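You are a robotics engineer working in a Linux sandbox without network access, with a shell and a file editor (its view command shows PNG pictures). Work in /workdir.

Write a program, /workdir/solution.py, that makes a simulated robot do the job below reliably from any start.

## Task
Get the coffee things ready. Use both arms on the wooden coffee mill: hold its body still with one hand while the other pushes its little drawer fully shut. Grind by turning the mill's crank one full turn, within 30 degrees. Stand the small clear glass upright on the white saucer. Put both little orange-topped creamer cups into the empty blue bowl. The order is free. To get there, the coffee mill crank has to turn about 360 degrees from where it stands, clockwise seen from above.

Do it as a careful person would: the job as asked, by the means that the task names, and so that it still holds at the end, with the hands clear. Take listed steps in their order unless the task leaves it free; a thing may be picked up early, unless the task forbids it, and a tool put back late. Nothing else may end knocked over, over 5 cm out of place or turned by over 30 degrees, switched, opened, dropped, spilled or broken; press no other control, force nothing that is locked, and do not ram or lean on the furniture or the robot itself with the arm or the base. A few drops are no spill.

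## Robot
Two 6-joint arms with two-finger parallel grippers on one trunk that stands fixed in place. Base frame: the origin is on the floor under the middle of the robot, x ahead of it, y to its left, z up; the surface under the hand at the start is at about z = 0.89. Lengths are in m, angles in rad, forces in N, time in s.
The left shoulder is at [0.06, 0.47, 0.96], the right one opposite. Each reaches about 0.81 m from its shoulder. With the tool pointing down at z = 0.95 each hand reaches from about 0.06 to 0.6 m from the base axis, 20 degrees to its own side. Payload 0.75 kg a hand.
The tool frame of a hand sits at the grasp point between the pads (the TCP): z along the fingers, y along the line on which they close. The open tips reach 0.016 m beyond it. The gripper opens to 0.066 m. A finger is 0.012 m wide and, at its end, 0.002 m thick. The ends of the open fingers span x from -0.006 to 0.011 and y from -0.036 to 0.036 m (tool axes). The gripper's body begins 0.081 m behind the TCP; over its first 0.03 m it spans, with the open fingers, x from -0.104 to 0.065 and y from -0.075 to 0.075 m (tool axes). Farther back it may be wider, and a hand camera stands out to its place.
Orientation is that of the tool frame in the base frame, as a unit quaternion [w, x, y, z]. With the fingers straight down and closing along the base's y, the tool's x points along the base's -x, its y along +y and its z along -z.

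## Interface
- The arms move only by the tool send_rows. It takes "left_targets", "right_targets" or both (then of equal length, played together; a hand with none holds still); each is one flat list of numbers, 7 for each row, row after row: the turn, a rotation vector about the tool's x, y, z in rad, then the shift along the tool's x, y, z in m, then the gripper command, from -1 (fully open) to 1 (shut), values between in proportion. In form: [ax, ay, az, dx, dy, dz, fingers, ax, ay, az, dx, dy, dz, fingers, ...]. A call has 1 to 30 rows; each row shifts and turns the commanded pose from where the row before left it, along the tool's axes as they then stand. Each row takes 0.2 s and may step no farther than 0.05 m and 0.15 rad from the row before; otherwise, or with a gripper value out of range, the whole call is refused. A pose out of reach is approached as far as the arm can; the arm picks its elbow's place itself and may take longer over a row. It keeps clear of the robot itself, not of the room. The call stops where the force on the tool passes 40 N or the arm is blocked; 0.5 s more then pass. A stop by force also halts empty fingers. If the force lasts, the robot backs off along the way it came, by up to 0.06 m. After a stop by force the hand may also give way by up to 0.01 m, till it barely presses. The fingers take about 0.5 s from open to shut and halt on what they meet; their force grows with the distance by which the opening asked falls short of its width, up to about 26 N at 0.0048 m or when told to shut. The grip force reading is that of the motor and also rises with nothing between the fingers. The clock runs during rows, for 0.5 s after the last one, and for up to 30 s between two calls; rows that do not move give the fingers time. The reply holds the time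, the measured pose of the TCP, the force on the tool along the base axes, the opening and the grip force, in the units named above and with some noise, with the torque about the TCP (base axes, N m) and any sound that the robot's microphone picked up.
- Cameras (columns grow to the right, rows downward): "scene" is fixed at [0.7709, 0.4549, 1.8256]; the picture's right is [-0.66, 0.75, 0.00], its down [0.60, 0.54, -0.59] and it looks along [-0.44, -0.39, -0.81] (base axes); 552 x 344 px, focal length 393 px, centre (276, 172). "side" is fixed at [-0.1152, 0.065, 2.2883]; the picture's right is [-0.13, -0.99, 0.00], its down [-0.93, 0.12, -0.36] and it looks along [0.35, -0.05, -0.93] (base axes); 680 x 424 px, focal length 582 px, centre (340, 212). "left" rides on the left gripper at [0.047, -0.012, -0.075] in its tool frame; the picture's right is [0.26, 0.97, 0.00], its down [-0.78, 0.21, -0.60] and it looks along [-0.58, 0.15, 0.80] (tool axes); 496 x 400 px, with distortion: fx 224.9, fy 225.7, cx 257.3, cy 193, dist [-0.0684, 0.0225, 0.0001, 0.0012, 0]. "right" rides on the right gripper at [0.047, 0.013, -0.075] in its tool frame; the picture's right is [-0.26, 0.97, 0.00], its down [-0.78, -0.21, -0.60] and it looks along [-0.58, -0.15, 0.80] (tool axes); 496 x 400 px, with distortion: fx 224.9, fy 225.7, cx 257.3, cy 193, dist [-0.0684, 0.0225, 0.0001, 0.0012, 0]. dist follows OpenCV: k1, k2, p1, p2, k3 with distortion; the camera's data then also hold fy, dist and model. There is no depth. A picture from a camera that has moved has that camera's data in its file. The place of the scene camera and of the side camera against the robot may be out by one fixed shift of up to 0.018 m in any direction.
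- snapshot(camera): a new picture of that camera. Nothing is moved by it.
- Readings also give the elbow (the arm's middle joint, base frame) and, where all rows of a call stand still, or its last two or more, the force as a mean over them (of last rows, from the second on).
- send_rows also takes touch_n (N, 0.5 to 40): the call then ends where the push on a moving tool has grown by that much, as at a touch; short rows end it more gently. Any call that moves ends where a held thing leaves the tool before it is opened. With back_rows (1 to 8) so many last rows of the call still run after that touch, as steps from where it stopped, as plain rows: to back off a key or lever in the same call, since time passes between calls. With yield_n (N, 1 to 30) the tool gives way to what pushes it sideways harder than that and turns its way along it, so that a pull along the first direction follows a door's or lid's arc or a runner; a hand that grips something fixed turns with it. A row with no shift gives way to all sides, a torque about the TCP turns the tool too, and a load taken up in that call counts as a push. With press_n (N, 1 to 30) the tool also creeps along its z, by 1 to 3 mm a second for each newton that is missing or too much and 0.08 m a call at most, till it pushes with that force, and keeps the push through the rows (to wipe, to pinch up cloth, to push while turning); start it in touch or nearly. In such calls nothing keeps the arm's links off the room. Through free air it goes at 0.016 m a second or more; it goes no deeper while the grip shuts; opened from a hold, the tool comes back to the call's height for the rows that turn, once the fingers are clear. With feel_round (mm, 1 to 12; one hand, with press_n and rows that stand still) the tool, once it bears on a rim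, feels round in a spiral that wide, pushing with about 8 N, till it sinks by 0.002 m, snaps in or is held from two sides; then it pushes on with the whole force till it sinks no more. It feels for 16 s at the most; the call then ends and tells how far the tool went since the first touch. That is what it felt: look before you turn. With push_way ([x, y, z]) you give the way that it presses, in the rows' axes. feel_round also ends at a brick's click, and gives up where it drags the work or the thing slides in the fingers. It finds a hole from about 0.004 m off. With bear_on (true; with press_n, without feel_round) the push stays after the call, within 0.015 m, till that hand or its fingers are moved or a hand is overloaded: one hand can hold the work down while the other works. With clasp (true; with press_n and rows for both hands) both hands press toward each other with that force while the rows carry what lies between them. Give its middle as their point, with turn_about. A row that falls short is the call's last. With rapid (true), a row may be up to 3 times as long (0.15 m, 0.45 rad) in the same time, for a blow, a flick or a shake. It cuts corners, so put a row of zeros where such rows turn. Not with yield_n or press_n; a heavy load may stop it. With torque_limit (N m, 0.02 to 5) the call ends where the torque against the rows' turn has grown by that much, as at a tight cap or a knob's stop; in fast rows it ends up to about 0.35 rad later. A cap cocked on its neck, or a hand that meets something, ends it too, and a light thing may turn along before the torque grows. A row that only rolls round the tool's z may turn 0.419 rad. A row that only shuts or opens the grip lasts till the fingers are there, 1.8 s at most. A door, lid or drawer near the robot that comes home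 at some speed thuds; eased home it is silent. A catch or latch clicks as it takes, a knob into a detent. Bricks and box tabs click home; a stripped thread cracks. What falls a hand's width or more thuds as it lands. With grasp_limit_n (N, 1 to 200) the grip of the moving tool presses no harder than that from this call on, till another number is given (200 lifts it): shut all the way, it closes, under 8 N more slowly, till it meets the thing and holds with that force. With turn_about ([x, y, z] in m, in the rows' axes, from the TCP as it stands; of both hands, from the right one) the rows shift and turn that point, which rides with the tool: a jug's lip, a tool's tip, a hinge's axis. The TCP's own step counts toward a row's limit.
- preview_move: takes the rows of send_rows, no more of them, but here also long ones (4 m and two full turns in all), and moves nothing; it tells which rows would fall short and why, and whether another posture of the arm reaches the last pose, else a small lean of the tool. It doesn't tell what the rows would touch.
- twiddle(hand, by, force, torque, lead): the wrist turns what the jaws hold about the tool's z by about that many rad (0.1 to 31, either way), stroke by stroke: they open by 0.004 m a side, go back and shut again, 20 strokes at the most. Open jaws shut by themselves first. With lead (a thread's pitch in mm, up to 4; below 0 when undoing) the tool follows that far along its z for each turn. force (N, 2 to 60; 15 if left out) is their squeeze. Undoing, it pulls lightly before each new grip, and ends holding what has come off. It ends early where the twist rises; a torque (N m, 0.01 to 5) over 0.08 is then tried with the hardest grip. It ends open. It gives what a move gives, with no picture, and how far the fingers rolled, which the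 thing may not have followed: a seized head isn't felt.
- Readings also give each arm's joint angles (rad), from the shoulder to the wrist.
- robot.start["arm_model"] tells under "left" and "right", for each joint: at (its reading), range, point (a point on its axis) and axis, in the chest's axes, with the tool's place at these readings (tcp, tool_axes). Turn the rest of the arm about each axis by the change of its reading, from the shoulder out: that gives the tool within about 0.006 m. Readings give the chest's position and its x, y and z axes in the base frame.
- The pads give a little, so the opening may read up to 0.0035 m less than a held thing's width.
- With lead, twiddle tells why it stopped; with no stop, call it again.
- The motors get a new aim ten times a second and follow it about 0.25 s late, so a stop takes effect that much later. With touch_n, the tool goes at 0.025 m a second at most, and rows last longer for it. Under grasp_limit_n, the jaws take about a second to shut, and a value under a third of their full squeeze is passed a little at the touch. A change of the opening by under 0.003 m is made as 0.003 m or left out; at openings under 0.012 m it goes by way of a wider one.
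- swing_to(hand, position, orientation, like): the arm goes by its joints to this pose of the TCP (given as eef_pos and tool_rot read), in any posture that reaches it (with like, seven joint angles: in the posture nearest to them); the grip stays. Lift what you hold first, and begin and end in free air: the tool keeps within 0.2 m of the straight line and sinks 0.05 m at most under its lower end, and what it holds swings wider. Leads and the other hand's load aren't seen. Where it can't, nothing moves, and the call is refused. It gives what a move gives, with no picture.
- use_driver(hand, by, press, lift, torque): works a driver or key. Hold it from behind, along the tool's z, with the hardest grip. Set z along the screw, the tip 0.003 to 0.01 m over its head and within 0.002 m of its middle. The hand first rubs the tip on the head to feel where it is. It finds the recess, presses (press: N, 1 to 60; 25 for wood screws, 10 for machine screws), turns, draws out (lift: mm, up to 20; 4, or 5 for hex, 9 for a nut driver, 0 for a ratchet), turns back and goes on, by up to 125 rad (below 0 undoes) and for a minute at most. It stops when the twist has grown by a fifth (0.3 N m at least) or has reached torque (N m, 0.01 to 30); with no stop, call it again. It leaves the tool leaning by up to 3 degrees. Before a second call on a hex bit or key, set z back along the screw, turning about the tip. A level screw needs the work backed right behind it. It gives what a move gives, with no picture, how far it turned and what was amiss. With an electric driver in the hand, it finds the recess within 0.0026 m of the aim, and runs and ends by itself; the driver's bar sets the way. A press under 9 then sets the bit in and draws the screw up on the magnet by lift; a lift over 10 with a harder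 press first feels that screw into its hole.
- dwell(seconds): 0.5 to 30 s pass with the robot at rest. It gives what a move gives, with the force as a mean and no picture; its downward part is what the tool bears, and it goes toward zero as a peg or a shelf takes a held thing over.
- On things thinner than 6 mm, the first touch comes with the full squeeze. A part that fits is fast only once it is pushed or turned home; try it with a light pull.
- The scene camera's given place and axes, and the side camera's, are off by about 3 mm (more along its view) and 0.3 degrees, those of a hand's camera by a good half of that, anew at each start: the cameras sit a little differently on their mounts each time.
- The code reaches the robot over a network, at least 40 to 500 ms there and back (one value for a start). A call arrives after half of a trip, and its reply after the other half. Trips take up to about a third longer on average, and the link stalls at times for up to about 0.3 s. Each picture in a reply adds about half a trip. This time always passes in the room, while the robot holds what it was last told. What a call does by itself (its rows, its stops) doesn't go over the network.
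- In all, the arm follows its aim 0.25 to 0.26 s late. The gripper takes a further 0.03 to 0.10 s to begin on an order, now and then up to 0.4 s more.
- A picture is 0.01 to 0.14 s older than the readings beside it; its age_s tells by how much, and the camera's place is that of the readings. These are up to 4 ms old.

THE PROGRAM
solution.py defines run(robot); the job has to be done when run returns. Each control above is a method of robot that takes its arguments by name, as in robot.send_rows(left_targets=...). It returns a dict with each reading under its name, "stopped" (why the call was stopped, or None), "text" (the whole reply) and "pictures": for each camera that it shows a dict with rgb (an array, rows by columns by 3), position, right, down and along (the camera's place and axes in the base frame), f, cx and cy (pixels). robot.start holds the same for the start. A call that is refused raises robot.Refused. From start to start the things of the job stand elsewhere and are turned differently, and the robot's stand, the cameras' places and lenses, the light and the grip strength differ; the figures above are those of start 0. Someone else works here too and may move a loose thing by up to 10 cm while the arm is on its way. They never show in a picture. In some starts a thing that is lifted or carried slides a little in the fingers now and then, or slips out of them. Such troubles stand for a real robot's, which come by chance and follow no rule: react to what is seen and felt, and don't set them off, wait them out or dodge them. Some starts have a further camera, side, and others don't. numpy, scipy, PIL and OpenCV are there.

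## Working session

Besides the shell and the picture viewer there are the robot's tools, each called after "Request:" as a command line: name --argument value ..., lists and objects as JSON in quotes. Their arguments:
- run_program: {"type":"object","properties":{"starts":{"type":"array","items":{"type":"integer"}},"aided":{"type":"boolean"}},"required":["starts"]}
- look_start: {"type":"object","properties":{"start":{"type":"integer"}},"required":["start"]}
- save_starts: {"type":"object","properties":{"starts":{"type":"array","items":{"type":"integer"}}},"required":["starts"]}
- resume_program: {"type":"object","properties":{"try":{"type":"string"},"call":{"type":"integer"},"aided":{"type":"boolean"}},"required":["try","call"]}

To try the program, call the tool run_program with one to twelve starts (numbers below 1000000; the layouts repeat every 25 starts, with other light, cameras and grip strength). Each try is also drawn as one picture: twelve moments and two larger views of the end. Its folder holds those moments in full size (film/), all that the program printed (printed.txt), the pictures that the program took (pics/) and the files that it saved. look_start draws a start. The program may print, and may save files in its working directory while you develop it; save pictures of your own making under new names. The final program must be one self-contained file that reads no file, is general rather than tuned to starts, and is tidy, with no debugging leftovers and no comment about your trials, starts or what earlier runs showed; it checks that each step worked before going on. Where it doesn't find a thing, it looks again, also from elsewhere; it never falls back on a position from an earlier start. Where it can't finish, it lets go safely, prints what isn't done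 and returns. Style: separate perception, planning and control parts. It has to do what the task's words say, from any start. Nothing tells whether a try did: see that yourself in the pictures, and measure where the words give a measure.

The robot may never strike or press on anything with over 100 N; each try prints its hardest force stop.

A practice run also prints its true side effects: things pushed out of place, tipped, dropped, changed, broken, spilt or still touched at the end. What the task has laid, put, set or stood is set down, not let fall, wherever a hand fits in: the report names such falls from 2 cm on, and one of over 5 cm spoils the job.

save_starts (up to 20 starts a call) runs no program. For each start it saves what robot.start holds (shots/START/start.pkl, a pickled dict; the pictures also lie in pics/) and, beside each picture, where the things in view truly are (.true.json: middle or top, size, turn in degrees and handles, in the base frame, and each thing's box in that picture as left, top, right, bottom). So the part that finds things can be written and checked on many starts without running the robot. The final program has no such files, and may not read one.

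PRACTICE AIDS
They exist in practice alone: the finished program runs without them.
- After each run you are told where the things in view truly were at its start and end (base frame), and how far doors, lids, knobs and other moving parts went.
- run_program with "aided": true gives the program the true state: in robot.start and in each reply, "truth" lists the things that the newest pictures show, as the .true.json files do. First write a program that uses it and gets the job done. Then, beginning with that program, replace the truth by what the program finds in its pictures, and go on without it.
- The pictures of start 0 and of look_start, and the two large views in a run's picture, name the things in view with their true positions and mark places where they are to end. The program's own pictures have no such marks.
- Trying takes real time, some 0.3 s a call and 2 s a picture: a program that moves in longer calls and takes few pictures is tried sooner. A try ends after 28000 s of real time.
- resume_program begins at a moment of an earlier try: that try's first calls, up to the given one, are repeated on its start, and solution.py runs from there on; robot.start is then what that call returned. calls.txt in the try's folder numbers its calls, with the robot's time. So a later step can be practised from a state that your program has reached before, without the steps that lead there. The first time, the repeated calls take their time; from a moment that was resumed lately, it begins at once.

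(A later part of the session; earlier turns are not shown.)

```bash
cd /workdir && ls && wc -l src/*.py && cat src/a_head.py src/b_shapes.py src/c_view.py src/d_match.py
```

```text
__pycache__
dev
pics
runs
shots
solution.py
src
start0
   36 src/a_head.py
  114 src/b_shapes.py
  109 src/c_view.py
  178 src/d_match.py
  144 src/e_find.py
  262 src/f_plan.py
  142 src/g_moves.py
  189 src/h_control.py
  185 src/i_bench.py
  312 src/j_steps.py
 1671 total
"""Get the coffee things ready: creamer cups into the bowl, the mill's drawer shut
and its crank turned once, the glass onto the saucer.

The file has four parts: perception (where things are), planning (which poses the
hands take), control (moving the arms) and the steps of the job.
Lengths are in m, angles in rad, all in the robot's base frame unless stated.
"""
from dataclasses import dataclass, replace
from functools import cached_property, lru_cache, partial
from itertools import product

import cv2
import numpy as np
from scipy.spatial.transform import Rotation

UP = np.array([0.0, 0.0, 1.0])
TABLE_Z = 0.89


def heading(angle):
    """The level unit vector at this angle from the base's x axis."""
    return np.array([np.cos(angle), np.sin(angle), 0.0])


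def turn(rotvec):
    return cv2.Rodrigues(np.asarray(rotvec, float))[0]


def wrap(angle):
    return (angle + np.pi) % (2 * np.pi) - np.pi


def level_distance(a, b):
    return float(np.hypot(a[0] - b[0], a[1] - b[1]))


# ======================================================================================
# Perception: the shapes of the things
# ======================================================================================

CUP_HEIGHT, CUP_RADIUS, CUP_FOOT_RADIUS, LID_RADIUS = 0.042, 0.026, 0.017, 0.0245
GLASS_HEIGHT, GLASS_RADIUS, GLASS_FOOT_RADIUS = 0.09, 0.03, 0.025
SAUCER_HEIGHT, SAUCER_RADIUS, SAUCER_FLOOR = 0.023, 0.07, 0.007
BOWL_HEIGHT, BOWL_RADIUS = 0.059, 0.072
BOWL_INSIDE = np.array([(0, 0.006), (0.028, 0.007), (0.041, 0.015), (0.054, 0.028), (0.064, 0.044), (0.07, BOWL_HEIGHT)])

# The mill in its own frame: x the way the drawer comes out, z up from the table.
MILL_TOP = 0.094
DRAWER_FRONT, DRAWER_MIDDLE = 0.059, 0.041
POST_X, POST_RADIUS = -0.061, 0.005
CRANK_RADIUS, KNOB_WAIST = 0.075, 0.228
KNOB_PROFILE = ((0.0053, 0.2), (0.0128, KNOB_WAIST), (0.0084, 0.2415))


@dataclass(frozen=True)
class Place:
    """Where a thing is. Only the mill has a drawer (how far out) and a crank (its heading)."""
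    foot: np.ndarray
    yaw: float = 0.0
    drawer: float = 0.0
    crank: float = 0.0

    def point(self, x, y, z):
        return self.foot + turn(UP * self.yaw) @ [x, y, z]

    def knob(self):
        return self.foot + CRANK_RADIUS * heading(self.crank) + KNOB_WAIST * UP


def lathe(profile, sides=32):
    """Corners of a convex solid that is round about z; the profile holds (radius, z) pairs."""
    a = np.arange(sides) * 2 * np.pi / sides
    return np.vstack([np.column_stack([r * np.cos(a), r * np.sin(a), np.full(sides, z)])
                      for r, z in profile])


def block(xs, ys, zs):
    return np.array([[x, y, z] for x in xs for y in ys for z in zs], float)


def along_x(corners, height):
    """A shape that was made about z, laid along x at this height."""
    return corners[:, [2, 0, 1]] + height * UP


def plate(half_width, bottom, top):
    return block((-half_width, half_width), (-half_width, half_width), (bottom, top))


def mill_parts(place):
    front = DRAWER_FRONT + place.drawer
    drawer = np.vstack([block((0, front - 0.006), (-0.0476, 0.0476), (0.0166, 0.066)),
                        block((0, front), (-0.0416, 0.0416), (0.0166, 0.066))])
    return [plate(0.07, 0, 0.0104), plate(0.06, 0.0104, 0.075), plate(0.066, 0.075, MILL_TOP),
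            drawer,
            along_x(lathe(((0.011, front + 0.02), (0.0077, front + 0.026)), 12), DRAWER_MIDDLE),
            lathe(((0.0282, MILL_TOP), (0.0494, 0.1456))),
            lathe(((POST_RADIUS, MILL_TOP), (POST_RADIUS, 0.163)), 12) + [POST_X, 0, 0],
            along_x(lathe(((POST_RADIUS, POST_X + 0.01), (POST_RADIUS, -0.005)), 12), 0.1734)]


def knob_parts(place):
    return [lathe(KNOB_PROFILE, 16) + CRANK_RADIUS * heading(place.crank - place.yaw)]


def finger_parts(opening):
    """The two fingers in the tool's frame."""
    corners = ((0.0065, 0, 0.016), (0.0065, 0.002, 0.016), (0.019, 0, -0.066),
               (0.019, 0.034, -0.066), (0.016, 0.034, -0.036))
    return [np.array([(sx * x, sy * (opening / 2 + y), z) for x, y, z in corners for sx in (-1, 1)])
            for sy in (-1, 1)]


def rigid(*parts):
    return lambda place: parts


@dataclass(frozen=True)
class Outline:
    """The common outline of some convex parts, and the material that fills it."""
    parts: object
    material: str
    margin: float


@dataclass(frozen=True)
class Kind:
    """A kind of round thing: its outlines, its size, and how many of it there are."""
    name: str
    model: tuple
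    foot_radius: float
    radius: float
    height: float
    count: int = 1

    def hull(self, foot):
        return foot + lathe(((self.foot_radius, 0), (self.radius, self.height)), 12)


CUP = Kind("creamer cup", (Outline(rigid(lathe(((LID_RADIUS, CUP_HEIGHT),))), "lid", 0.005),),
           CUP_FOOT_RADIUS, CUP_RADIUS, CUP_HEIGHT, 2)
BOWL = Kind("blue bowl", (Outline(rigid(lathe(((BOWL_RADIUS, BOWL_HEIGHT),), 64)), "blue", 0.008),),
            0.03, BOWL_RADIUS, BOWL_HEIGHT)
SAUCER = Kind("saucer", (Outline(rigid(lathe(((SAUCER_RADIUS, SAUCER_HEIGHT),), 64)), "white", 0.008),),
              0.04, SAUCER_RADIUS, SAUCER_HEIGHT)
GLASS = Kind("glass", (Outline(rigid(lathe(((GLASS_FOOT_RADIUS, 0), (GLASS_RADIUS, GLASS_HEIGHT)))), "glass", 0.003),
                       Outline(rigid(lathe(((0.021, 0.0085),))), "glass floor", 0.003)),
             GLASS_FOOT_RADIUS, GLASS_RADIUS, GLASS_HEIGHT)
MILL = (Outline(mill_parts, "wood", 0.005),)
KNOB = (Outline(knob_parts, "knob", 0.003),)
# ======================================================================================
# Perception: pictures
# ======================================================================================

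def ramp(value, low, high):
    """0 at low, 1 at high, whichever of the two is the greater."""
    return np.clip((value - low) / (high - low), 0, 1)


def table_grid(xs, ys, step):
    x, y = np.meshgrid(np.arange(xs[0], xs[1], step), np.arange(ys[0], ys[1], step), indexing="ij")
    return np.column_stack([x.ravel(), y.ravel(), np.full(x.size, TABLE_Z)])


class View:
    """A picture with its camera. Colours are taken relative to the table's, which takes out
    the light and the camera's cast. `tcp` is given for a camera that rides on a hand."""

    def __init__(self, picture, tcp=None, hidden=(), known_table=None):
        self.rgb = np.asarray(picture["rgb"], np.float32) + 4
        self.position = np.asarray(picture["position"], float)
        u, _, vt = np.linalg.svd(np.column_stack([picture["right"], picture["down"], picture["along"]]))
        self.axes = u @ vt
        self.focal = np.array([picture["f"], picture.get("fy", picture["f"])])
        self.centre = np.array([picture["cx"], picture["cy"]])
        self.dist = np.asarray(picture.get("dist", np.zeros(5)), float)
        self.tcp = tcp
        self.clear = np.ones(self.rgb.shape[:2], np.float32)
        for corners in hidden:
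            self.hide(corners)
        self.table = self._table_colour(known_table)
        self._maps = {}

    def project(self, points):
        """Pixels of the points; those behind or far beside the camera land outside the picture."""
        local = (points - self.position) @ self.axes
        depth = np.maximum(local[..., 2], 1e-3)
        x, y = np.clip(local[..., 0] / depth, -3, 3), np.clip(local[..., 1] / depth, -3, 3)
        if self.dist.any():
            k1, k2, p1, p2, k3 = self.dist
            r = x * x + y * y
            gain = 1 + r * (k1 + r * (k2 + r * k3))
            x, y = (x * gain + 2 * p1 * x * y + p2 * (r + 2 * x * x),
                    y * gain + p1 * (r + 2 * y * y) + 2 * p2 * x * y)
        return np.stack([x, y], -1) * self.focal + self.centre

    @staticmethod
    def sample(image, pixels):
        """The image at these pixels (rows by columns by 2); 0 outside it."""
        return cv2.remap(image, pixels.astype(np.float32), None, cv2.INTER_LINEAR)

    def hide(self, corners, margin=4):
        """Leave out the pixels that this convex solid covers."""
        share = np.linspace(0, 1, 9)[:, None, None, None]
        points = (corners[:, None] * share + corners[None] * (1 - share)).reshape(-1, 3)
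        local = (points - self.position) @ self.axes
        points = points[np.hypot(local[:, 0], local[:, 1]) < 2.2 * local[:, 2]]
        if len(points) > 2:
            hull = cv2.convexHull(self.project(points).round().astype(np.int32))
            cv2.fillConvexPoly(self.clear, hull, 0)
            cv2.polylines(self.clear, [hull], True, 0, 2 * margin)

    def _table_colour(self, known):
        spots = table_grid((0.28, 0.8), (-0.55, 0.4), 0.01)
        if self.tcp is not None:
            spots = spots[np.linalg.norm(spots - self.position, axis=1) < 0.45]
        if len(spots):
            pixels = self.project(spots)[None]
            colours = self.sample(self.rgb, pixels)[0][self.sample(self.clear, pixels)[0] > 0.99]
            red, green, blue = colours.T
            colours = colours[(green > 70) & (red > green) & (red < 1.45 * green)
                              & (blue < 0.88 * red) & (blue > 0.4 * red)]
            if len(colours) > (0 if known is None else 150):
                return np.median(colours, axis=0)
        return np.array([206, 185, 145], np.float32) if known is None else known

    def material(self, name):
        """Two maps of a material: how like it each pixel is, and a sharp one that drops at its edge."""
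        if name not in self._maps:
            shade = cv2.GaussianBlur(self.rgb, (0, 0), 0.7) / self.table
            self._maps[name] = tuple(np.ascontiguousarray(m, np.float32) for m in material_maps(name, shade))
        return self._maps[name]


def material_maps(name, shade):
    red, green, blue = shade.transpose(2, 0, 1)
    light, redness, blueness = np.log(green), np.log(red / green), np.log(blue / green)
    cool = blueness - redness
    not_brass = ramp(blueness, -0.95, -0.75)
    if name == "lid":
        return ramp(redness, 0.1, 0.2) * ramp(blueness, -0.18, -0.32) * not_brass, -blue
    if name == "shiny lid":  # seen from low down it mirrors the room, and goes pale
        return ramp(redness, 0.06, 0.14) * not_brass, np.minimum(redness, 0.3) - 0.5 * blue
    if name == "blue":
        return ramp(cool, 0.3, 0.55) * ramp(light, 0.15, 0.0) * ramp(light, -1.5, -1.1), blue - red
    if name == "white":
        return ramp(cool, 0.12, 0.24) * ramp(cool, 0.7, 0.55) * ramp(light, -0.15, 0.0), blue
    if name == "wood":
        return ramp(np.log(blue), -0.4, -0.7) * ramp(cool, -0.02, -0.15), 0.5 * np.minimum(redness, 0.3) - (green + blue) / 2
    if name == "knob":
        tint = np.minimum(redness, redness + blueness + 0.15)
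        return ramp(tint, 0.05, 0.16) * ramp(light, -0.05, -0.3), np.clip(tint, -0.1, 0.25) - 0.3 * np.maximum(green, 0.5)
    if name == "glass on white":
        return ramp(cool, 0.1, 0.2) * ramp(light, -0.5, -0.3), -light
    # The planks are bluer where they are lighter; glass dims them without making them browner.
    on_table = ramp(light, -0.75, -0.55) * ramp(np.abs(redness), 0.22, 0.14) * ramp(np.abs(blueness), 0.32, 0.22)
    if name == "glass":
        return on_table, 0.7 * cool - light
    return on_table, cool
# ======================================================================================
# Perception: matching shapes to pictures
# ======================================================================================

# See-through materials, with the step at their edge that counts in full.
FAINT = {"glass": 0.07, "glass floor": 0.06, "glass on white": 0.05}


def outline_corners(outline, place):
    rotation = turn(UP * place.yaw)
    return [part @ rotation.T + place.foot for part in outline.parts(place)]


def trace(view, parts, spacing):
    """Points round the common outline of convex parts, some pixels apart. Each is given as two
    corners (indices into the stacked parts) and the share of the way from the one to the other."""
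    local = (np.vstack(parts) - view.position) @ view.axes
    depth = np.maximum(local[:, 2], 0.01)
    flat = (local[:, :2] / depth[:, None] * view.focal).astype(np.float32)
    starts = np.cumsum([0] + [len(part) for part in parts])
    hulls = [cv2.convexHull(flat[a:b], returnPoints=False).ravel() + a for a, b in zip(starts, starts[1:])]
    first, second, shares = [], [], []
    for hull in hulls:
        after = np.roll(hull, -1)
        lengths = np.linalg.norm(flat[after] - flat[hull], axis=1)
        ends = np.concatenate([[0], np.cumsum(lengths)])
        steps = np.arange(spacing / 2, ends[-1], spacing)
        edge = np.searchsorted(ends, steps) - 1
        a, b, share = hull[edge], after[edge], (steps - ends[edge]) / lengths[edge]
        spots = flat[a] + (flat[b] - flat[a]) * share[:, None]
        free = np.ones(len(steps), bool)
        for other in hulls:
            if other is not hull:
                way = flat[np.roll(other, -1)] - flat[other]
                outward = way[:, ::-1] * [1, -1] / (np.linalg.norm(way, axis=1)[:, None] + 1e-9)
                free &= ((spots[:, None] - flat[other]) * outward).sum(-1).max(1) > 1.5
        share = share * depth[a] / (share * depth[a] + (1 - share) * depth[b])
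        first.append(a[free]), second.append(b[free]), shares.append(share[free])
    return np.concatenate(first), np.concatenate(second), np.concatenate(shares)[:, None]


def pixels_per_metre(view, point):
    return view.focal[0] / max((point - view.position) @ view.axes[:, 2], 0.03)


def outline_pixels(view, corners, traced, shifts=0.0):
    """Pixels and outward normals of traced points."""
    first, second, share = traced
    way = corners[second] - corners[first]
    points = corners[first] + way * share + shifts
    pixels = view.project(points)
    tangent = view.project(points + way * 0.01) - pixels
    return pixels, tangent[..., ::-1] * [1, -1] / (np.linalg.norm(tangent, axis=-1, keepdims=True) + 1e-9)


def outline_scores(view, outline, place, shifts):
    """For each shift of the place: how well the picture shows the outline (up to 1), and how
    much of it is in sight."""
    parts = outline_corners(outline, place)
    corners = np.vstack(parts)
    scale = pixels_per_metre(view, corners.mean(0))
    traced = trace(view, parts, max(1.5, np.ptp(corners, axis=0).max() * scale / 16))
    if not len(traced[0]):
        return np.zeros(len(shifts)), np.zeros(len(shifts))
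    pixels, normals = outline_pixels(view, corners, traced, shifts[:, None])
    step = normals * max(1.5, outline.margin * scale)
    inner, outer = pixels - step, pixels + step
    in_sight = view.sample(view.clear, inner) * view.sample(view.clear, outer)
    likeness, sharp = view.material(outline.material)
    if outline.material in FAINT:
        in_sight *= view.sample(likeness, inner) * view.sample(likeness, outer)
        drop = (view.sample(sharp, inner) - view.sample(sharp, outer)) / FAINT[outline.material]
        evidence = np.clip(drop, -1, 1)
    else:
        evidence = view.sample(likeness, inner) * (1 - view.sample(likeness, outer))
    seen = in_sight.mean(1)
    return (evidence * in_sight).mean(1) / np.maximum(seen, 0.7), seen


def scan(view, model, place, feet):
    """How well the picture shows the model with its foot at each of these points."""
    scores = np.zeros(len(feet))
    tile = 0.08 if view.tcp is None else 0.025
    tiles = np.unique(np.floor(feet[:, :2] / tile), axis=0, return_inverse=True)[1].ravel()
    for group in np.split(np.argsort(tiles, kind="stable"), np.cumsum(np.bincount(tiles))[:-1]):
        middle = feet[group].mean(0)
        found = [outline_scores(view, outline, replace(place, foot=middle), feet[group] - middle)[0]
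                 for outline in model]
        scores[group] = np.average(found, axis=0, weights=[2] + [1] * (len(found) - 1))
    return scores


def peaks(feet, scores, apart, count):
    """The best points of a scan that lie apart from one another, as (foot, score)."""
    scores, best = scores.copy(), []
    while len(best) < count and scores.max() > 0:
        k = scores.argmax()
        best.append((feet[k], scores[k]))
        scores[np.linalg.norm(feet - feet[k], axis=1) < apart] = 0
    return best


@dataclass(frozen=True)
class Fit:
    """A model fitted to a picture. `skew` is the turn by which the hand really differs from its
    reading, `support` the share of the outline in sight that has an edge, `seen` the share in sight."""
    place: Place
    skew: np.ndarray
    support: float
    seen: float


def find_edges(view, material, pixels, normals, reach):
    """Along each normal: how far out the material's edge lies, and whether there is one."""
    offsets = np.arange(-reach - 0.75, reach + 0.8, 0.25)
    line = pixels[:, None] + offsets[:, None] * normals[:, None]
    likeness, sharp = view.material(material)
    values = view.sample(sharp, line)
    drop = values[:, :-6] - values[:, 6:]
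    in_sight = view.sample(view.clear, line).min(1) > 0.99
    if material in FAINT:
        ground = view.sample(likeness, line)
        drop *= ground[:, :-6] * ground[:, 6:]
        in_sight &= ground.mean(1) > 0.6
    offsets = offsets[3:-3]
    best = np.argmax(drop * np.exp(-0.5 * (offsets / reach) ** 2), axis=1)
    strong = drop[np.arange(len(best)), best] > 0.2 * FAINT.get(material, 0.25)
    return offsets[best], strong, in_sight


def fit(view, model, place, spread, skew=np.zeros(3), skew_spread=0.0, reach=0.008):
    """Draws the model's outlines onto the edges of the picture. `spread` tells how far x, y, z,
    yaw, drawer and crank may be from the given place (0: fixed), `reach` how far edges are sought."""
    prior = np.concatenate([place.foot, [place.yaw, place.drawer, place.crank], skew])
    spreads = np.concatenate([spread, np.full(3, skew_spread)])
    free = np.flatnonzero(spreads)
    pivot = view.position if view.tcp is None else view.tcp

    def parts_at(state, outline):
        rotation = turn(state[6:])
        return [(part - pivot) @ rotation + pivot
                for part in outline_corners(outline, Place(state[:3], *state[3:6]))]

    state = prior.copy()
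    scale = pixels_per_metre(view, np.vstack(parts_at(state, model[0])).mean(0))
    widest = float(np.clip(reach * scale, 2, 20))
    blur = max(0.5, 0.0005 * scale)
    support = seen = 0.0
    for search in np.maximum(widest * np.array([1, 1, 0.6, 0.4, 0.25, 0.15, 0.15]), 3 * blur):
        rows, gaps, counts = [], [], np.zeros(2)
        for outline in model:
            parts = parts_at(state, outline)
            traced = trace(view, parts, 2.0 if view.tcp is None else 3.0)
            if not len(traced[0]):
                continue
            pixels, normals = outline_pixels(view, np.vstack(parts), traced)
            gap, strong, in_sight = find_edges(view, outline.material, pixels, normals, search)
            moves = [outline_pixels(view, np.vstack(parts_at(state + 1e-5 * np.eye(9)[k], outline)), traced)[0]
                     - pixels for k in free]
            use = strong & in_sight
            rows.append((np.array(moves) * normals).sum(-1).T[use] / 1e-5)
            gaps.append(gap[use])
            counts += len(use), in_sight.sum()
        if sum(map(len, gaps)) < 8:
            return Fit(place, skew, 0.0, 0.0)
        rows, gaps = np.vstack(rows), np.concatenate(gaps)
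        step = np.zeros(len(free))
        for _ in range(4):
            # Neighbouring points err alike, so all of them count as some two dozen good ones.
            weights = 25 / len(gaps) / blur ** 2 / (1 + ((gaps - rows @ step) / max(0.3 * search, blur)) ** 2)
            step = np.linalg.solve(rows.T @ (rows * weights[:, None]) + np.diag(spreads[free] ** -2.0),
                                   rows.T @ (weights * gaps) + (prior - state)[free] / spreads[free] ** 2)
        state[free] += step
        close = np.abs(gaps - rows @ step) < 1.8 * blur
        support, seen = close.sum() / counts[1], counts[1] / counts[0]
    return Fit(Place(state[:3], *state[3:6]), state[6:], float(support), float(seen))
```

```bash
cd /workdir && cat src/e_find.py src/f_plan.py
```

```text
# ======================================================================================
# Perception: finding the things
# ======================================================================================

WORK_XS, WORK_YS = (0.2, 0.86), (-0.6, 0.55)


def square_about(point, half_width, step):
    span = (-half_width, half_width + step / 2)
    return table_grid(span, span, step) - TABLE_Z * UP + point


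def wood_blobs(view, count):
    """Feet over which the picture shows dark wood, with none round about."""
    feet = table_grid(WORK_XS, WORK_YS, 0.01)
    inside = lathe(((0.045, 0.01), (0.045, 0.07), (0.02, 0.04)), 8)
    around = lathe(((0.15, 0.04),), 16)
    wood = view.material("wood")[0] * view.clear
    shares = [view.sample(wood, view.project(feet[:, None] + points)).mean(1) for points in (inside, around)]
    return [foot for foot, score in peaks(feet, shares[0] - shares[1], 0.1, count) if score > 0.3]


def match(view, model, place, half_width, step):
    """The best shift of a place within a square about it, as (score, place)."""
    feet = square_about(place.foot, half_width, step)
    scores = scan(view, model, place, feet)
    return scores.max(), replace(place, foot=feet[scores.argmax()])


def best(scored):
    return max(scored, key=lambda entry: entry[0])


def mill_matches(view):
    """The mill fitted to the picture with its drawer out of each side in turn, as (score, place)."""
    def attempt(blob, yaw):
        return match(view, MILL, Place(blob - 0.025 * heading(yaw), wrap(yaw), 0.055), 0.05, 0.005)

    trials = [attempt(blob, yaw) + (blob,)
              for blob in wood_blobs(view, 2) for yaw in np.arange(0, 2 * np.pi, np.pi / 12)]
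    if not trials:
        return []
    _, rough, blob = best(trials)
    yaw = fit(view, MILL, rough, [0.02, 0.02, 0.01, 0.2, 0.02, 0], reach=0.012).place.yaw
    fits = [fit(view, MILL, attempt(blob, yaw + k * np.pi / 2)[1], [0.01, 0.01, 0.005, 0.05, 0.005, 0], reach=0.01)
            for k in range(4)]
    return [(found.support * found.seen, found.place) for found in fits]


def find_mill(views):
    """The place of the mill on which the pictures agree best, its crank unknown, or None."""
    matches = [entry for view in views for entry in mill_matches(view)]
    groups = [[(score, other) for score, other in matches
               if level_distance(place.foot, other.foot) < 0.05 and abs(wrap(place.yaw - other.yaw)) < 0.3]
              for _, place in matches]
    group = max(groups, key=lambda entries: sum(score ** 4 for score, _ in entries), default=[(0, None)])
    score, place = best(group)
    if score < 0.6:
        return None
    foot = np.average([other.foot for _, other in group], axis=0, weights=[s ** 4 for s, _ in group])
    return replace(place, foot=np.append(foot[:2], TABLE_Z), crank=np.nan)


def find_round(views, kind, count, taken):
    """The likeliest feet of a round thing as (foot, score), best first. `taken` holds
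    (point, radius) for the spots where it cannot be."""
    step = 0.005
    feet = table_grid(WORK_XS, WORK_YS, step)
    maps = np.array([scan(view, kind.model, Place(feet[0]), feet) for view in views], np.float32)
    for point, radius in taken:
        maps[:, np.linalg.norm(feet[:, :2] - point[:2], axis=1) < radius] = 0
    # The cameras disagree by a centimetre or two, so each one's scores are spread that far.
    disc = cv2.getStructuringElement(cv2.MORPH_ELLIPSE, (9, 9))
    columns = len(np.arange(*WORK_YS, step))
    spread = np.array([cv2.dilate(scores.reshape(-1, columns), disc).ravel() for scores in maps])
    found = []
    for foot, score in peaks(feet, (spread.max(0) + spread.mean(0)) / 2, 0.06, count):
        near = np.flatnonzero(np.linalg.norm(feet - foot, axis=1) < 0.03)
        tops = maps[:, near].argmax(1)
        found.append((np.average(feet[near[tops]], axis=0, weights=maps[:, near].max(1) ** 4 + 1e-9), score))
    return found


# ======================================================================================
# Perception: close looks with a hand's camera
# ======================================================================================

SKEW_SPREAD = 0.04


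def locate(view, kind, near, half_width, least_seen=0.5):
    """The feet of the things of this kind within a square about a point, the clearest first."""
    feet = square_about(near, half_width, min(0.004, half_width / 10))
    found = []
    for foot, score in peaks(feet, scan(view, kind.model, Place(near), feet), 1.4 * kind.radius, kind.count + 1):
        if score > 0.6 * least_seen:
            fitted = fit(view, kind.model, Place(foot), [0.03, 0.03, 0.006, 0, 0, 0], skew_spread=SKEW_SPREAD)
            if fitted.support > 0.55 and fitted.seen > least_seen:
                found.append(fitted.place.foot)
    return found[:kind.count]


def locate_in_bowl(view, bowl):
    """The middles of the lids that show in the bowl."""
    feet = square_about(bowl + 0.012 * UP, 0.06, 0.003)
    feet = feet[np.linalg.norm(feet[:, :2] - bowl[:2], axis=1) < 0.06]
    lids = view.sample(view.material("lid")[0], view.project(feet[:, None] + lathe(((0.008, CUP_HEIGHT), (0.016, CUP_HEIGHT)), 8)))
    return [foot for foot, score in peaks(feet, lids.mean(1), 0.038, CUP.count) if score > 0.5]


def glass_on_saucer(view, saucer):
    return bool(locate(view, GLASS, saucer + SAUCER_FLOOR * UP, 0.025))


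def locate_mill(view, near, half_width, drawers):
    """The mill within a square about a place, with its drawer out by about one of the given
    lengths, or None."""
    _, rough = best(match(view, MILL, Place(near.foot, near.yaw, drawer), half_width, 0.007) for drawer in drawers[::3])
    _, rough = best(match(view, MILL, replace(rough, yaw=rough.yaw + swing, drawer=drawer), 0.012, 0.004)
                    for swing, drawer in product(np.radians([-16, -8, 0, 8, 16]), drawers))
    found = fit(view, MILL, rough, [0.03, 0.03, 0.008, 0.1, 0.01 if len(drawers) > 1 else 0, 0], skew_spread=SKEW_SPREAD)
    if found.support < 0.6 or found.seen < 0.3:
        return None
    return replace(found.place, crank=near.crank + found.place.yaw - near.yaw)


def locate_crank(view, mill):
    """The mill with its crank where the picture shows it, or None."""
    score, rough = best(match(view, KNOB, replace(mill, crank=crank), 0.012, 0.003)
                        for crank in np.radians(np.arange(0, 360, 8)))
    found = fit(view, KNOB, rough, [0.015, 0.015, 0.005, 0, 0, 0])
    return with_knob(mill, found.place.knob()) if score > 0.55 and found.support > 0.6 and found.seen > 0.7 else None


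def locate_knob(view, mill):
    """The middle of the crank's knob, from close by, or None."""
    score, rough = match(view, KNOB, mill, 0.03, 0.002)
    found = fit(view, KNOB, rough, [0.015, 0.015, 0.008, 0, 0, 0])
    return found.place.knob() if score > 0.4 and found.support > 0.5 else None


def with_knob(mill, knob):
    """The mill with its crank pointing at the knob."""
    return replace(mill, crank=np.arctan2(knob[1] - mill.foot[1], knob[0] - mill.foot[0]))
# ======================================================================================
# Planning: poses, reach and room
# ======================================================================================

FULL_OPENING = 0.066
FINGERTIPS = 0.016
ROOM = 0.025  # the gap that plans try to keep between the arm and the things


@dataclass(frozen=True)
class Pose:
    """A pose of the TCP. The fingers close along a level line and point `tilt` away from
    straight down, toward the heading `yaw`."""
    position: np.ndarray
    yaw: float
    tilt: float

    @cached_property
    def axes(self):
        level, down = np.sin(self.tilt), np.cos(self.tilt)
        ahead = heading(self.yaw)
        return np.column_stack([-down * ahead - level * UP, heading(self.yaw + np.pi / 2), level * ahead - down * UP])

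    def points(self, local):
        return local @ self.axes.T + self.position

    def shifted(self, shift):
        return replace(self, position=self.position + shift)

    def backed(self, distance):
        return self.shifted(-distance * self.axes[:, 2])

    def steps_to(self, goal, step, angle):
        """Evenly spaced poses from just after this one up to the goal."""
        way, swing, tip = goal.position - self.position, wrap(goal.yaw - self.yaw), goal.tilt - self.tilt
        count = int(max(np.linalg.norm(way) / step, np.hypot(swing, tip) / angle)) + 1
        return [Pose(self.position + way * share, self.yaw + swing * share, self.tilt + tip * share)
                for share in np.arange(1, count + 1) / count]


def filled(xs, ys, zs, spacing=0.014):
    return block(*(np.linspace(low, high, int((high - low) / spacing) + 2) for low, high in (xs, ys, zs)))


@lru_cache(maxsize=None)
def hand_points(opening):
    """Points all over the hand, in the tool's frame: rail, mount, camera and fingers."""
    parts = [filled((-0.022, 0.022), (-0.075, 0.075), (-0.111, -0.08)),
             filled((-0.104, -0.03), (-0.028, 0.028), (-0.12, -0.078)),
             filled((0.03, 0.065), (-0.024, 0.024), (-0.1, -0.083)),
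             filled((0.04, 0.057), (-0.024, 0.024), (-0.075, -0.068))]
    for z in np.linspace(-0.075, FINGERTIPS, 10):
        width = np.interp(z, (-0.066, -0.036, FINGERTIPS), (0.019, 0.016, 0.0065))
        inner, outer = opening / 2, opening / 2 + np.interp(z, (-0.036, FINGERTIPS), (0.034, 0.002))
        parts.append(block((-width, 0, width), (-outer, -inner, inner, outer), (z,)))
    return np.vstack(parts)


@dataclass(frozen=True)
class Solid:
    """An upright obstacle: a rectangle (`half`, turned by `yaw`) grown by a radius that may
    change from its bottom to its top. With no rectangle it is a cylinder or a cone."""
    foot: np.ndarray
    heights: tuple
    radii: tuple = (0.0, 0.0)
    half: tuple = (0.0, 0.0)
    yaw: float = 0.0

    def distances(self, points):
        local = points - self.foot
        cos, sin = np.cos(self.yaw), np.sin(self.yaw)
        x = np.abs(local[:, 0] * cos + local[:, 1] * sin) - self.half[0]
        y = np.abs(local[:, 1] * cos - local[:, 0] * sin) - self.half[1]
        aside = outside_by(x, y) - np.interp(local[:, 2], self.heights, self.radii)
        return outside_by(aside, np.maximum(self.heights[0] - local[:, 2], local[:, 2] - self.heights[1]))


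def outside_by(a, b):
    """The signed distance from a corner, given those from its two faces."""
    return np.hypot(np.maximum(a, 0), np.maximum(b, 0)) + np.minimum(np.maximum(a, b), 0)


@dataclass(frozen=True)
class Basin:
    """The bowl as a hollow obstacle. A hand that reaches into it has to make do with less room
    than elsewhere, so its distances count for more."""
    foot: np.ndarray

    def distances(self, points):
        local = points - self.foot
        radius, height = np.hypot(local[:, 0], local[:, 1]), local[:, 2]
        wall = np.linspace(0.03, BOWL_INSIDE[-1, 0], 16)
        return 2.5 * (np.hypot(radius[:, None] - wall, height[:, None] - bowl_floor(wall)).min(1) - 0.006)


def bowl_floor(radius):
    return np.interp(radius, *BOWL_INSIDE.T)


TABLE = Solid(TABLE_Z * UP, (-0.5, -0.01), half=(3, 3))


def pillar(kind, foot):
    return Solid(foot, (-0.1, kind.height), (kind.radius, kind.radius))


def mill_solids(mill):
    """The mill without its crank."""
    front = DRAWER_FRONT + mill.drawer
    return [Solid(mill.foot, (-0.1, MILL_TOP), half=(0.066, 0.066), yaw=mill.yaw),
            Solid(mill.point(front / 2, 0, 0), (-0.1, 0.066), half=(front / 2, 0.048), yaw=mill.yaw),
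            Solid(mill.point(front + 0.01, 0, 0), (0.03, 0.052), (0.011, 0.011), (0.005, 0), mill.yaw),
            Solid(mill.foot, (MILL_TOP, 0.146), (0.028, 0.05)),
            Solid(mill.point(POST_X / 2, 0, 0), (0.168, 0.179), (0.005, 0.005), (-POST_X / 2, 0), mill.yaw)]


def crank_solids(mill):
    """The crank's arm and its knob, or all that they sweep while their heading is unknown."""
    if np.isnan(mill.crank):
        return [Solid(mill.foot, (0.18, 0.242), (CRANK_RADIUS + 0.013,) * 2)]
    middle = (mill.foot + mill.knob()) / 2
    return [Solid(np.append(middle[:2], mill.foot[2]), (0.18, 0.2), (0.007, 0.007), (CRANK_RADIUS / 2, 0), mill.crank),
            Solid(mill.knob(), (-0.03, 0.014), (0.013, 0.013))]


class Arm:
    """The build of one arm: what it reaches, and what it comes near."""

    def __init__(self, start, side):
        model = start["arm_model"][side]
        shoulder, elbow, wrist = np.array(model["point"])[[1, 3, 5]]
        self.shoulder = shoulder + start["chest position"]
        self.upper, self.fore = np.linalg.norm(elbow - shoulder), np.linalg.norm(wrist - elbow)
        self.hand = np.linalg.norm(model["tcp"] - wrist)
        self.longest = self.upper + self.fore - 0.01

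    def bearing(self, point):
        return np.arctan2(point[1] - self.shoulder[1], point[0] - self.shoulder[0])

    def to_wrist(self, pose):
        return pose.position - self.hand * pose.axes[:, 2] - self.shoulder

    def within_reach(self, pose):
        """The pose, drawn toward the shoulder if it lies too far out."""
        wrist = self.to_wrist(pose)
        level = np.hypot(wrist[0], wrist[1])
        excess = level - np.sqrt(max(self.longest ** 2 - wrist[2] ** 2, 0.01))
        return pose.shifted(-max(excess, 0) / level * wrist * [1, 1, 0])

    def forearm(self, pose):
        """The way from the elbow, which stands up, to the wrist."""
        wrist = self.to_wrist(pose)
        stretch = np.linalg.norm(wrist)
        droop = np.arccos(np.clip((stretch ** 2 + self.fore ** 2 - self.upper ** 2) / (2 * stretch * self.fore), -1, 1))
        slope = np.arcsin(wrist[2] / stretch) - droop
        return np.cos(slope) * heading(np.arctan2(wrist[1], wrist[0])) + np.sin(slope) * UP

    def elbow(self, pose):
        """The elbow's place, from the shoulder."""
        return self.to_wrist(pose) - self.fore * self.forearm(pose)

    def stretch(self, pose):
        return np.linalg.norm(self.to_wrist(pose))

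    def strain(self, pose):
        """How awkward a pose is: near full stretch, cramped, or with a straight wrist."""
        wrist = self.to_wrist(pose)
        stretch, level = np.linalg.norm(wrist), np.hypot(wrist[0], wrist[1])
        bend = np.arccos(np.clip(self.forearm(pose) @ pose.axes[:, 2], -1, 1))
        if stretch > self.longest or stretch < 0.17 or level < 0.07 or bend > 1.9:
            return np.inf
        return (0.8 * ramp(stretch, self.longest - 0.035, self.longest) ** 2 + 0.5 * ramp(level, 0.16, 0.07) ** 2
                + 0.5 * ramp(stretch, 0.23, 0.17) ** 2 + ramp(bend, 0.4, 0.0) ** 2)

    def gaps(self, pose, local_points, solids):
        """For each solid, how near the hand (with its load) and the forearm come to it."""
        wrist = self.shoulder + self.to_wrist(pose)
        links = np.vstack([wrist + np.outer(np.linspace(0, 0.08, 4), pose.axes[:, 2]),
                           wrist - np.outer(np.linspace(0.03, self.fore, 8), self.forearm(pose))])
        points = np.vstack([links, pose.points(local_points)])
        girth = np.where(np.arange(len(points)) < len(links), 0.035, 0)
        return np.array([(solid.distances(points) - girth).min() for solid in solids])

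    def cost(self, poses, opening, solids):
        """The cost of passing through these poses; infinite if one is out of reach or collides."""
        strain = max(self.strain(pose) for pose in poses)
        if np.isinf(strain):
            return strain
        return strain + crowding(np.min([self.gaps(pose, hand_points(opening), solids) for pose in poses], axis=0))


def crowding(gaps):
    return np.inf if gaps.min() < -0.004 else float((np.maximum(1 - gaps / ROOM, 0) ** 2).sum())


def cheapest(options):
    """The best of some (cost, plan) pairs, or (infinity, None)."""
    cost, plan = min(options, key=lambda option: option[0], default=(np.inf, None))
    return cost, plan if np.isfinite(cost) else None


def cheapest_lazily(options, further_cost):
    """Like `cheapest`, with a further cost that is reckoned only for the plans that can still win."""
    least = np.inf, None
    for cost, plan in sorted(options, key=lambda option: option[0]):
        if cost < least[0]:
            least = cheapest([least, (cost + further_cost(plan), plan)])
    return least


def plan_route(arm, start, goal, local_points, solids):
    """Poses that lead from the start to the goal clear of the solids: straight if there is room,
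    else higher up or round by the side."""
    way = goal.position - start.position
    aside = heading(np.arctan2(way[1], way[0]) + np.pi / 2)
    ends = [arm.gaps(pose, local_points, solids) for pose in (start, goal)]
    wanted = np.minimum(ROOM, np.minimum(*ends) - 0.002)

    def rated(corners):
        corners = [start] + [arm.within_reach(pose) for pose in corners] + [goal]
        legs = list(zip(corners, corners[1:]))
        gaps = np.min([arm.gaps(pose, local_points, solids) for a, b in legs for pose in a.steps_to(b, 0.025, 0.2)], 0)
        length = sum(np.linalg.norm(b.position - a.position) for a, b in legs)
        return length + 30 * np.maximum(wanted - gaps, 0).sum(), corners[1:]

    straight = rated([])
    if straight[0] <= np.linalg.norm(way) + 1e-6:
        return straight[1]
    options = [straight]
    for rise in (0.0, 0.04, 0.09, 0.16, 0.25):
        height = max(start.position[2], goal.position[2]) + rise
        if rise and height > TABLE_Z + 0.42:
            break
        first, last = (pose.shifted((height - pose.position[2]) * UP) for pose in (start, goal))
        middle = Pose((first.position + last.position) / 2, start.yaw + wrap(goal.yaw - start.yaw) / 2,
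                      (start.tilt + goal.tilt) / 2)
        options += [rated([first, middle.shifted(detour * aside), last]) for detour in (0, -0.06, 0.06, -0.13, 0.13)]
    return cheapest(options)[1]


def degrees(first, last, step):
    return np.radians(np.arange(first, last + 1, step))


def plan_look(arm, point, distance, solids, sight=None, slant=0.6):
    """A pose whose camera has the point this far off in the clear part of its picture, as
    (cost, pose). It looks toward the heading `sight` and by `slant` away from straight down,
    as far as reach and room allow."""
    sight = arm.bearing(point) if sight is None else sight
    inward = np.sign(arm.shoulder[1])
    camera, clear = np.array([0.047, -0.012 * inward, -0.075]), np.array([-0.19, 0.2 * inward, 0.96])

    def rated(yaw, tilt, back):
        axes = Pose(point, yaw, tilt).axes
        ray = axes @ clear
        pose = Pose(point - axes @ camera - (distance + back) * ray, yaw, tilt)
        swing, lean = wrap(np.arctan2(ray[1], ray[0]) - sight), np.arccos(-ray[2]) - slant
        return swing ** 2 + lean ** 2 + 4 * back, pose

    options = product(arm.bearing(point) + degrees(-90, 90, 10), degrees(-10, 70, 10), (0, 0.04, 0.08))
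    return cheapest_lazily([rated(*option) for option in options],
                           lambda pose: arm.cost([pose, pose.shifted(-0.015 * UP)], FULL_OPENING, solids))
```

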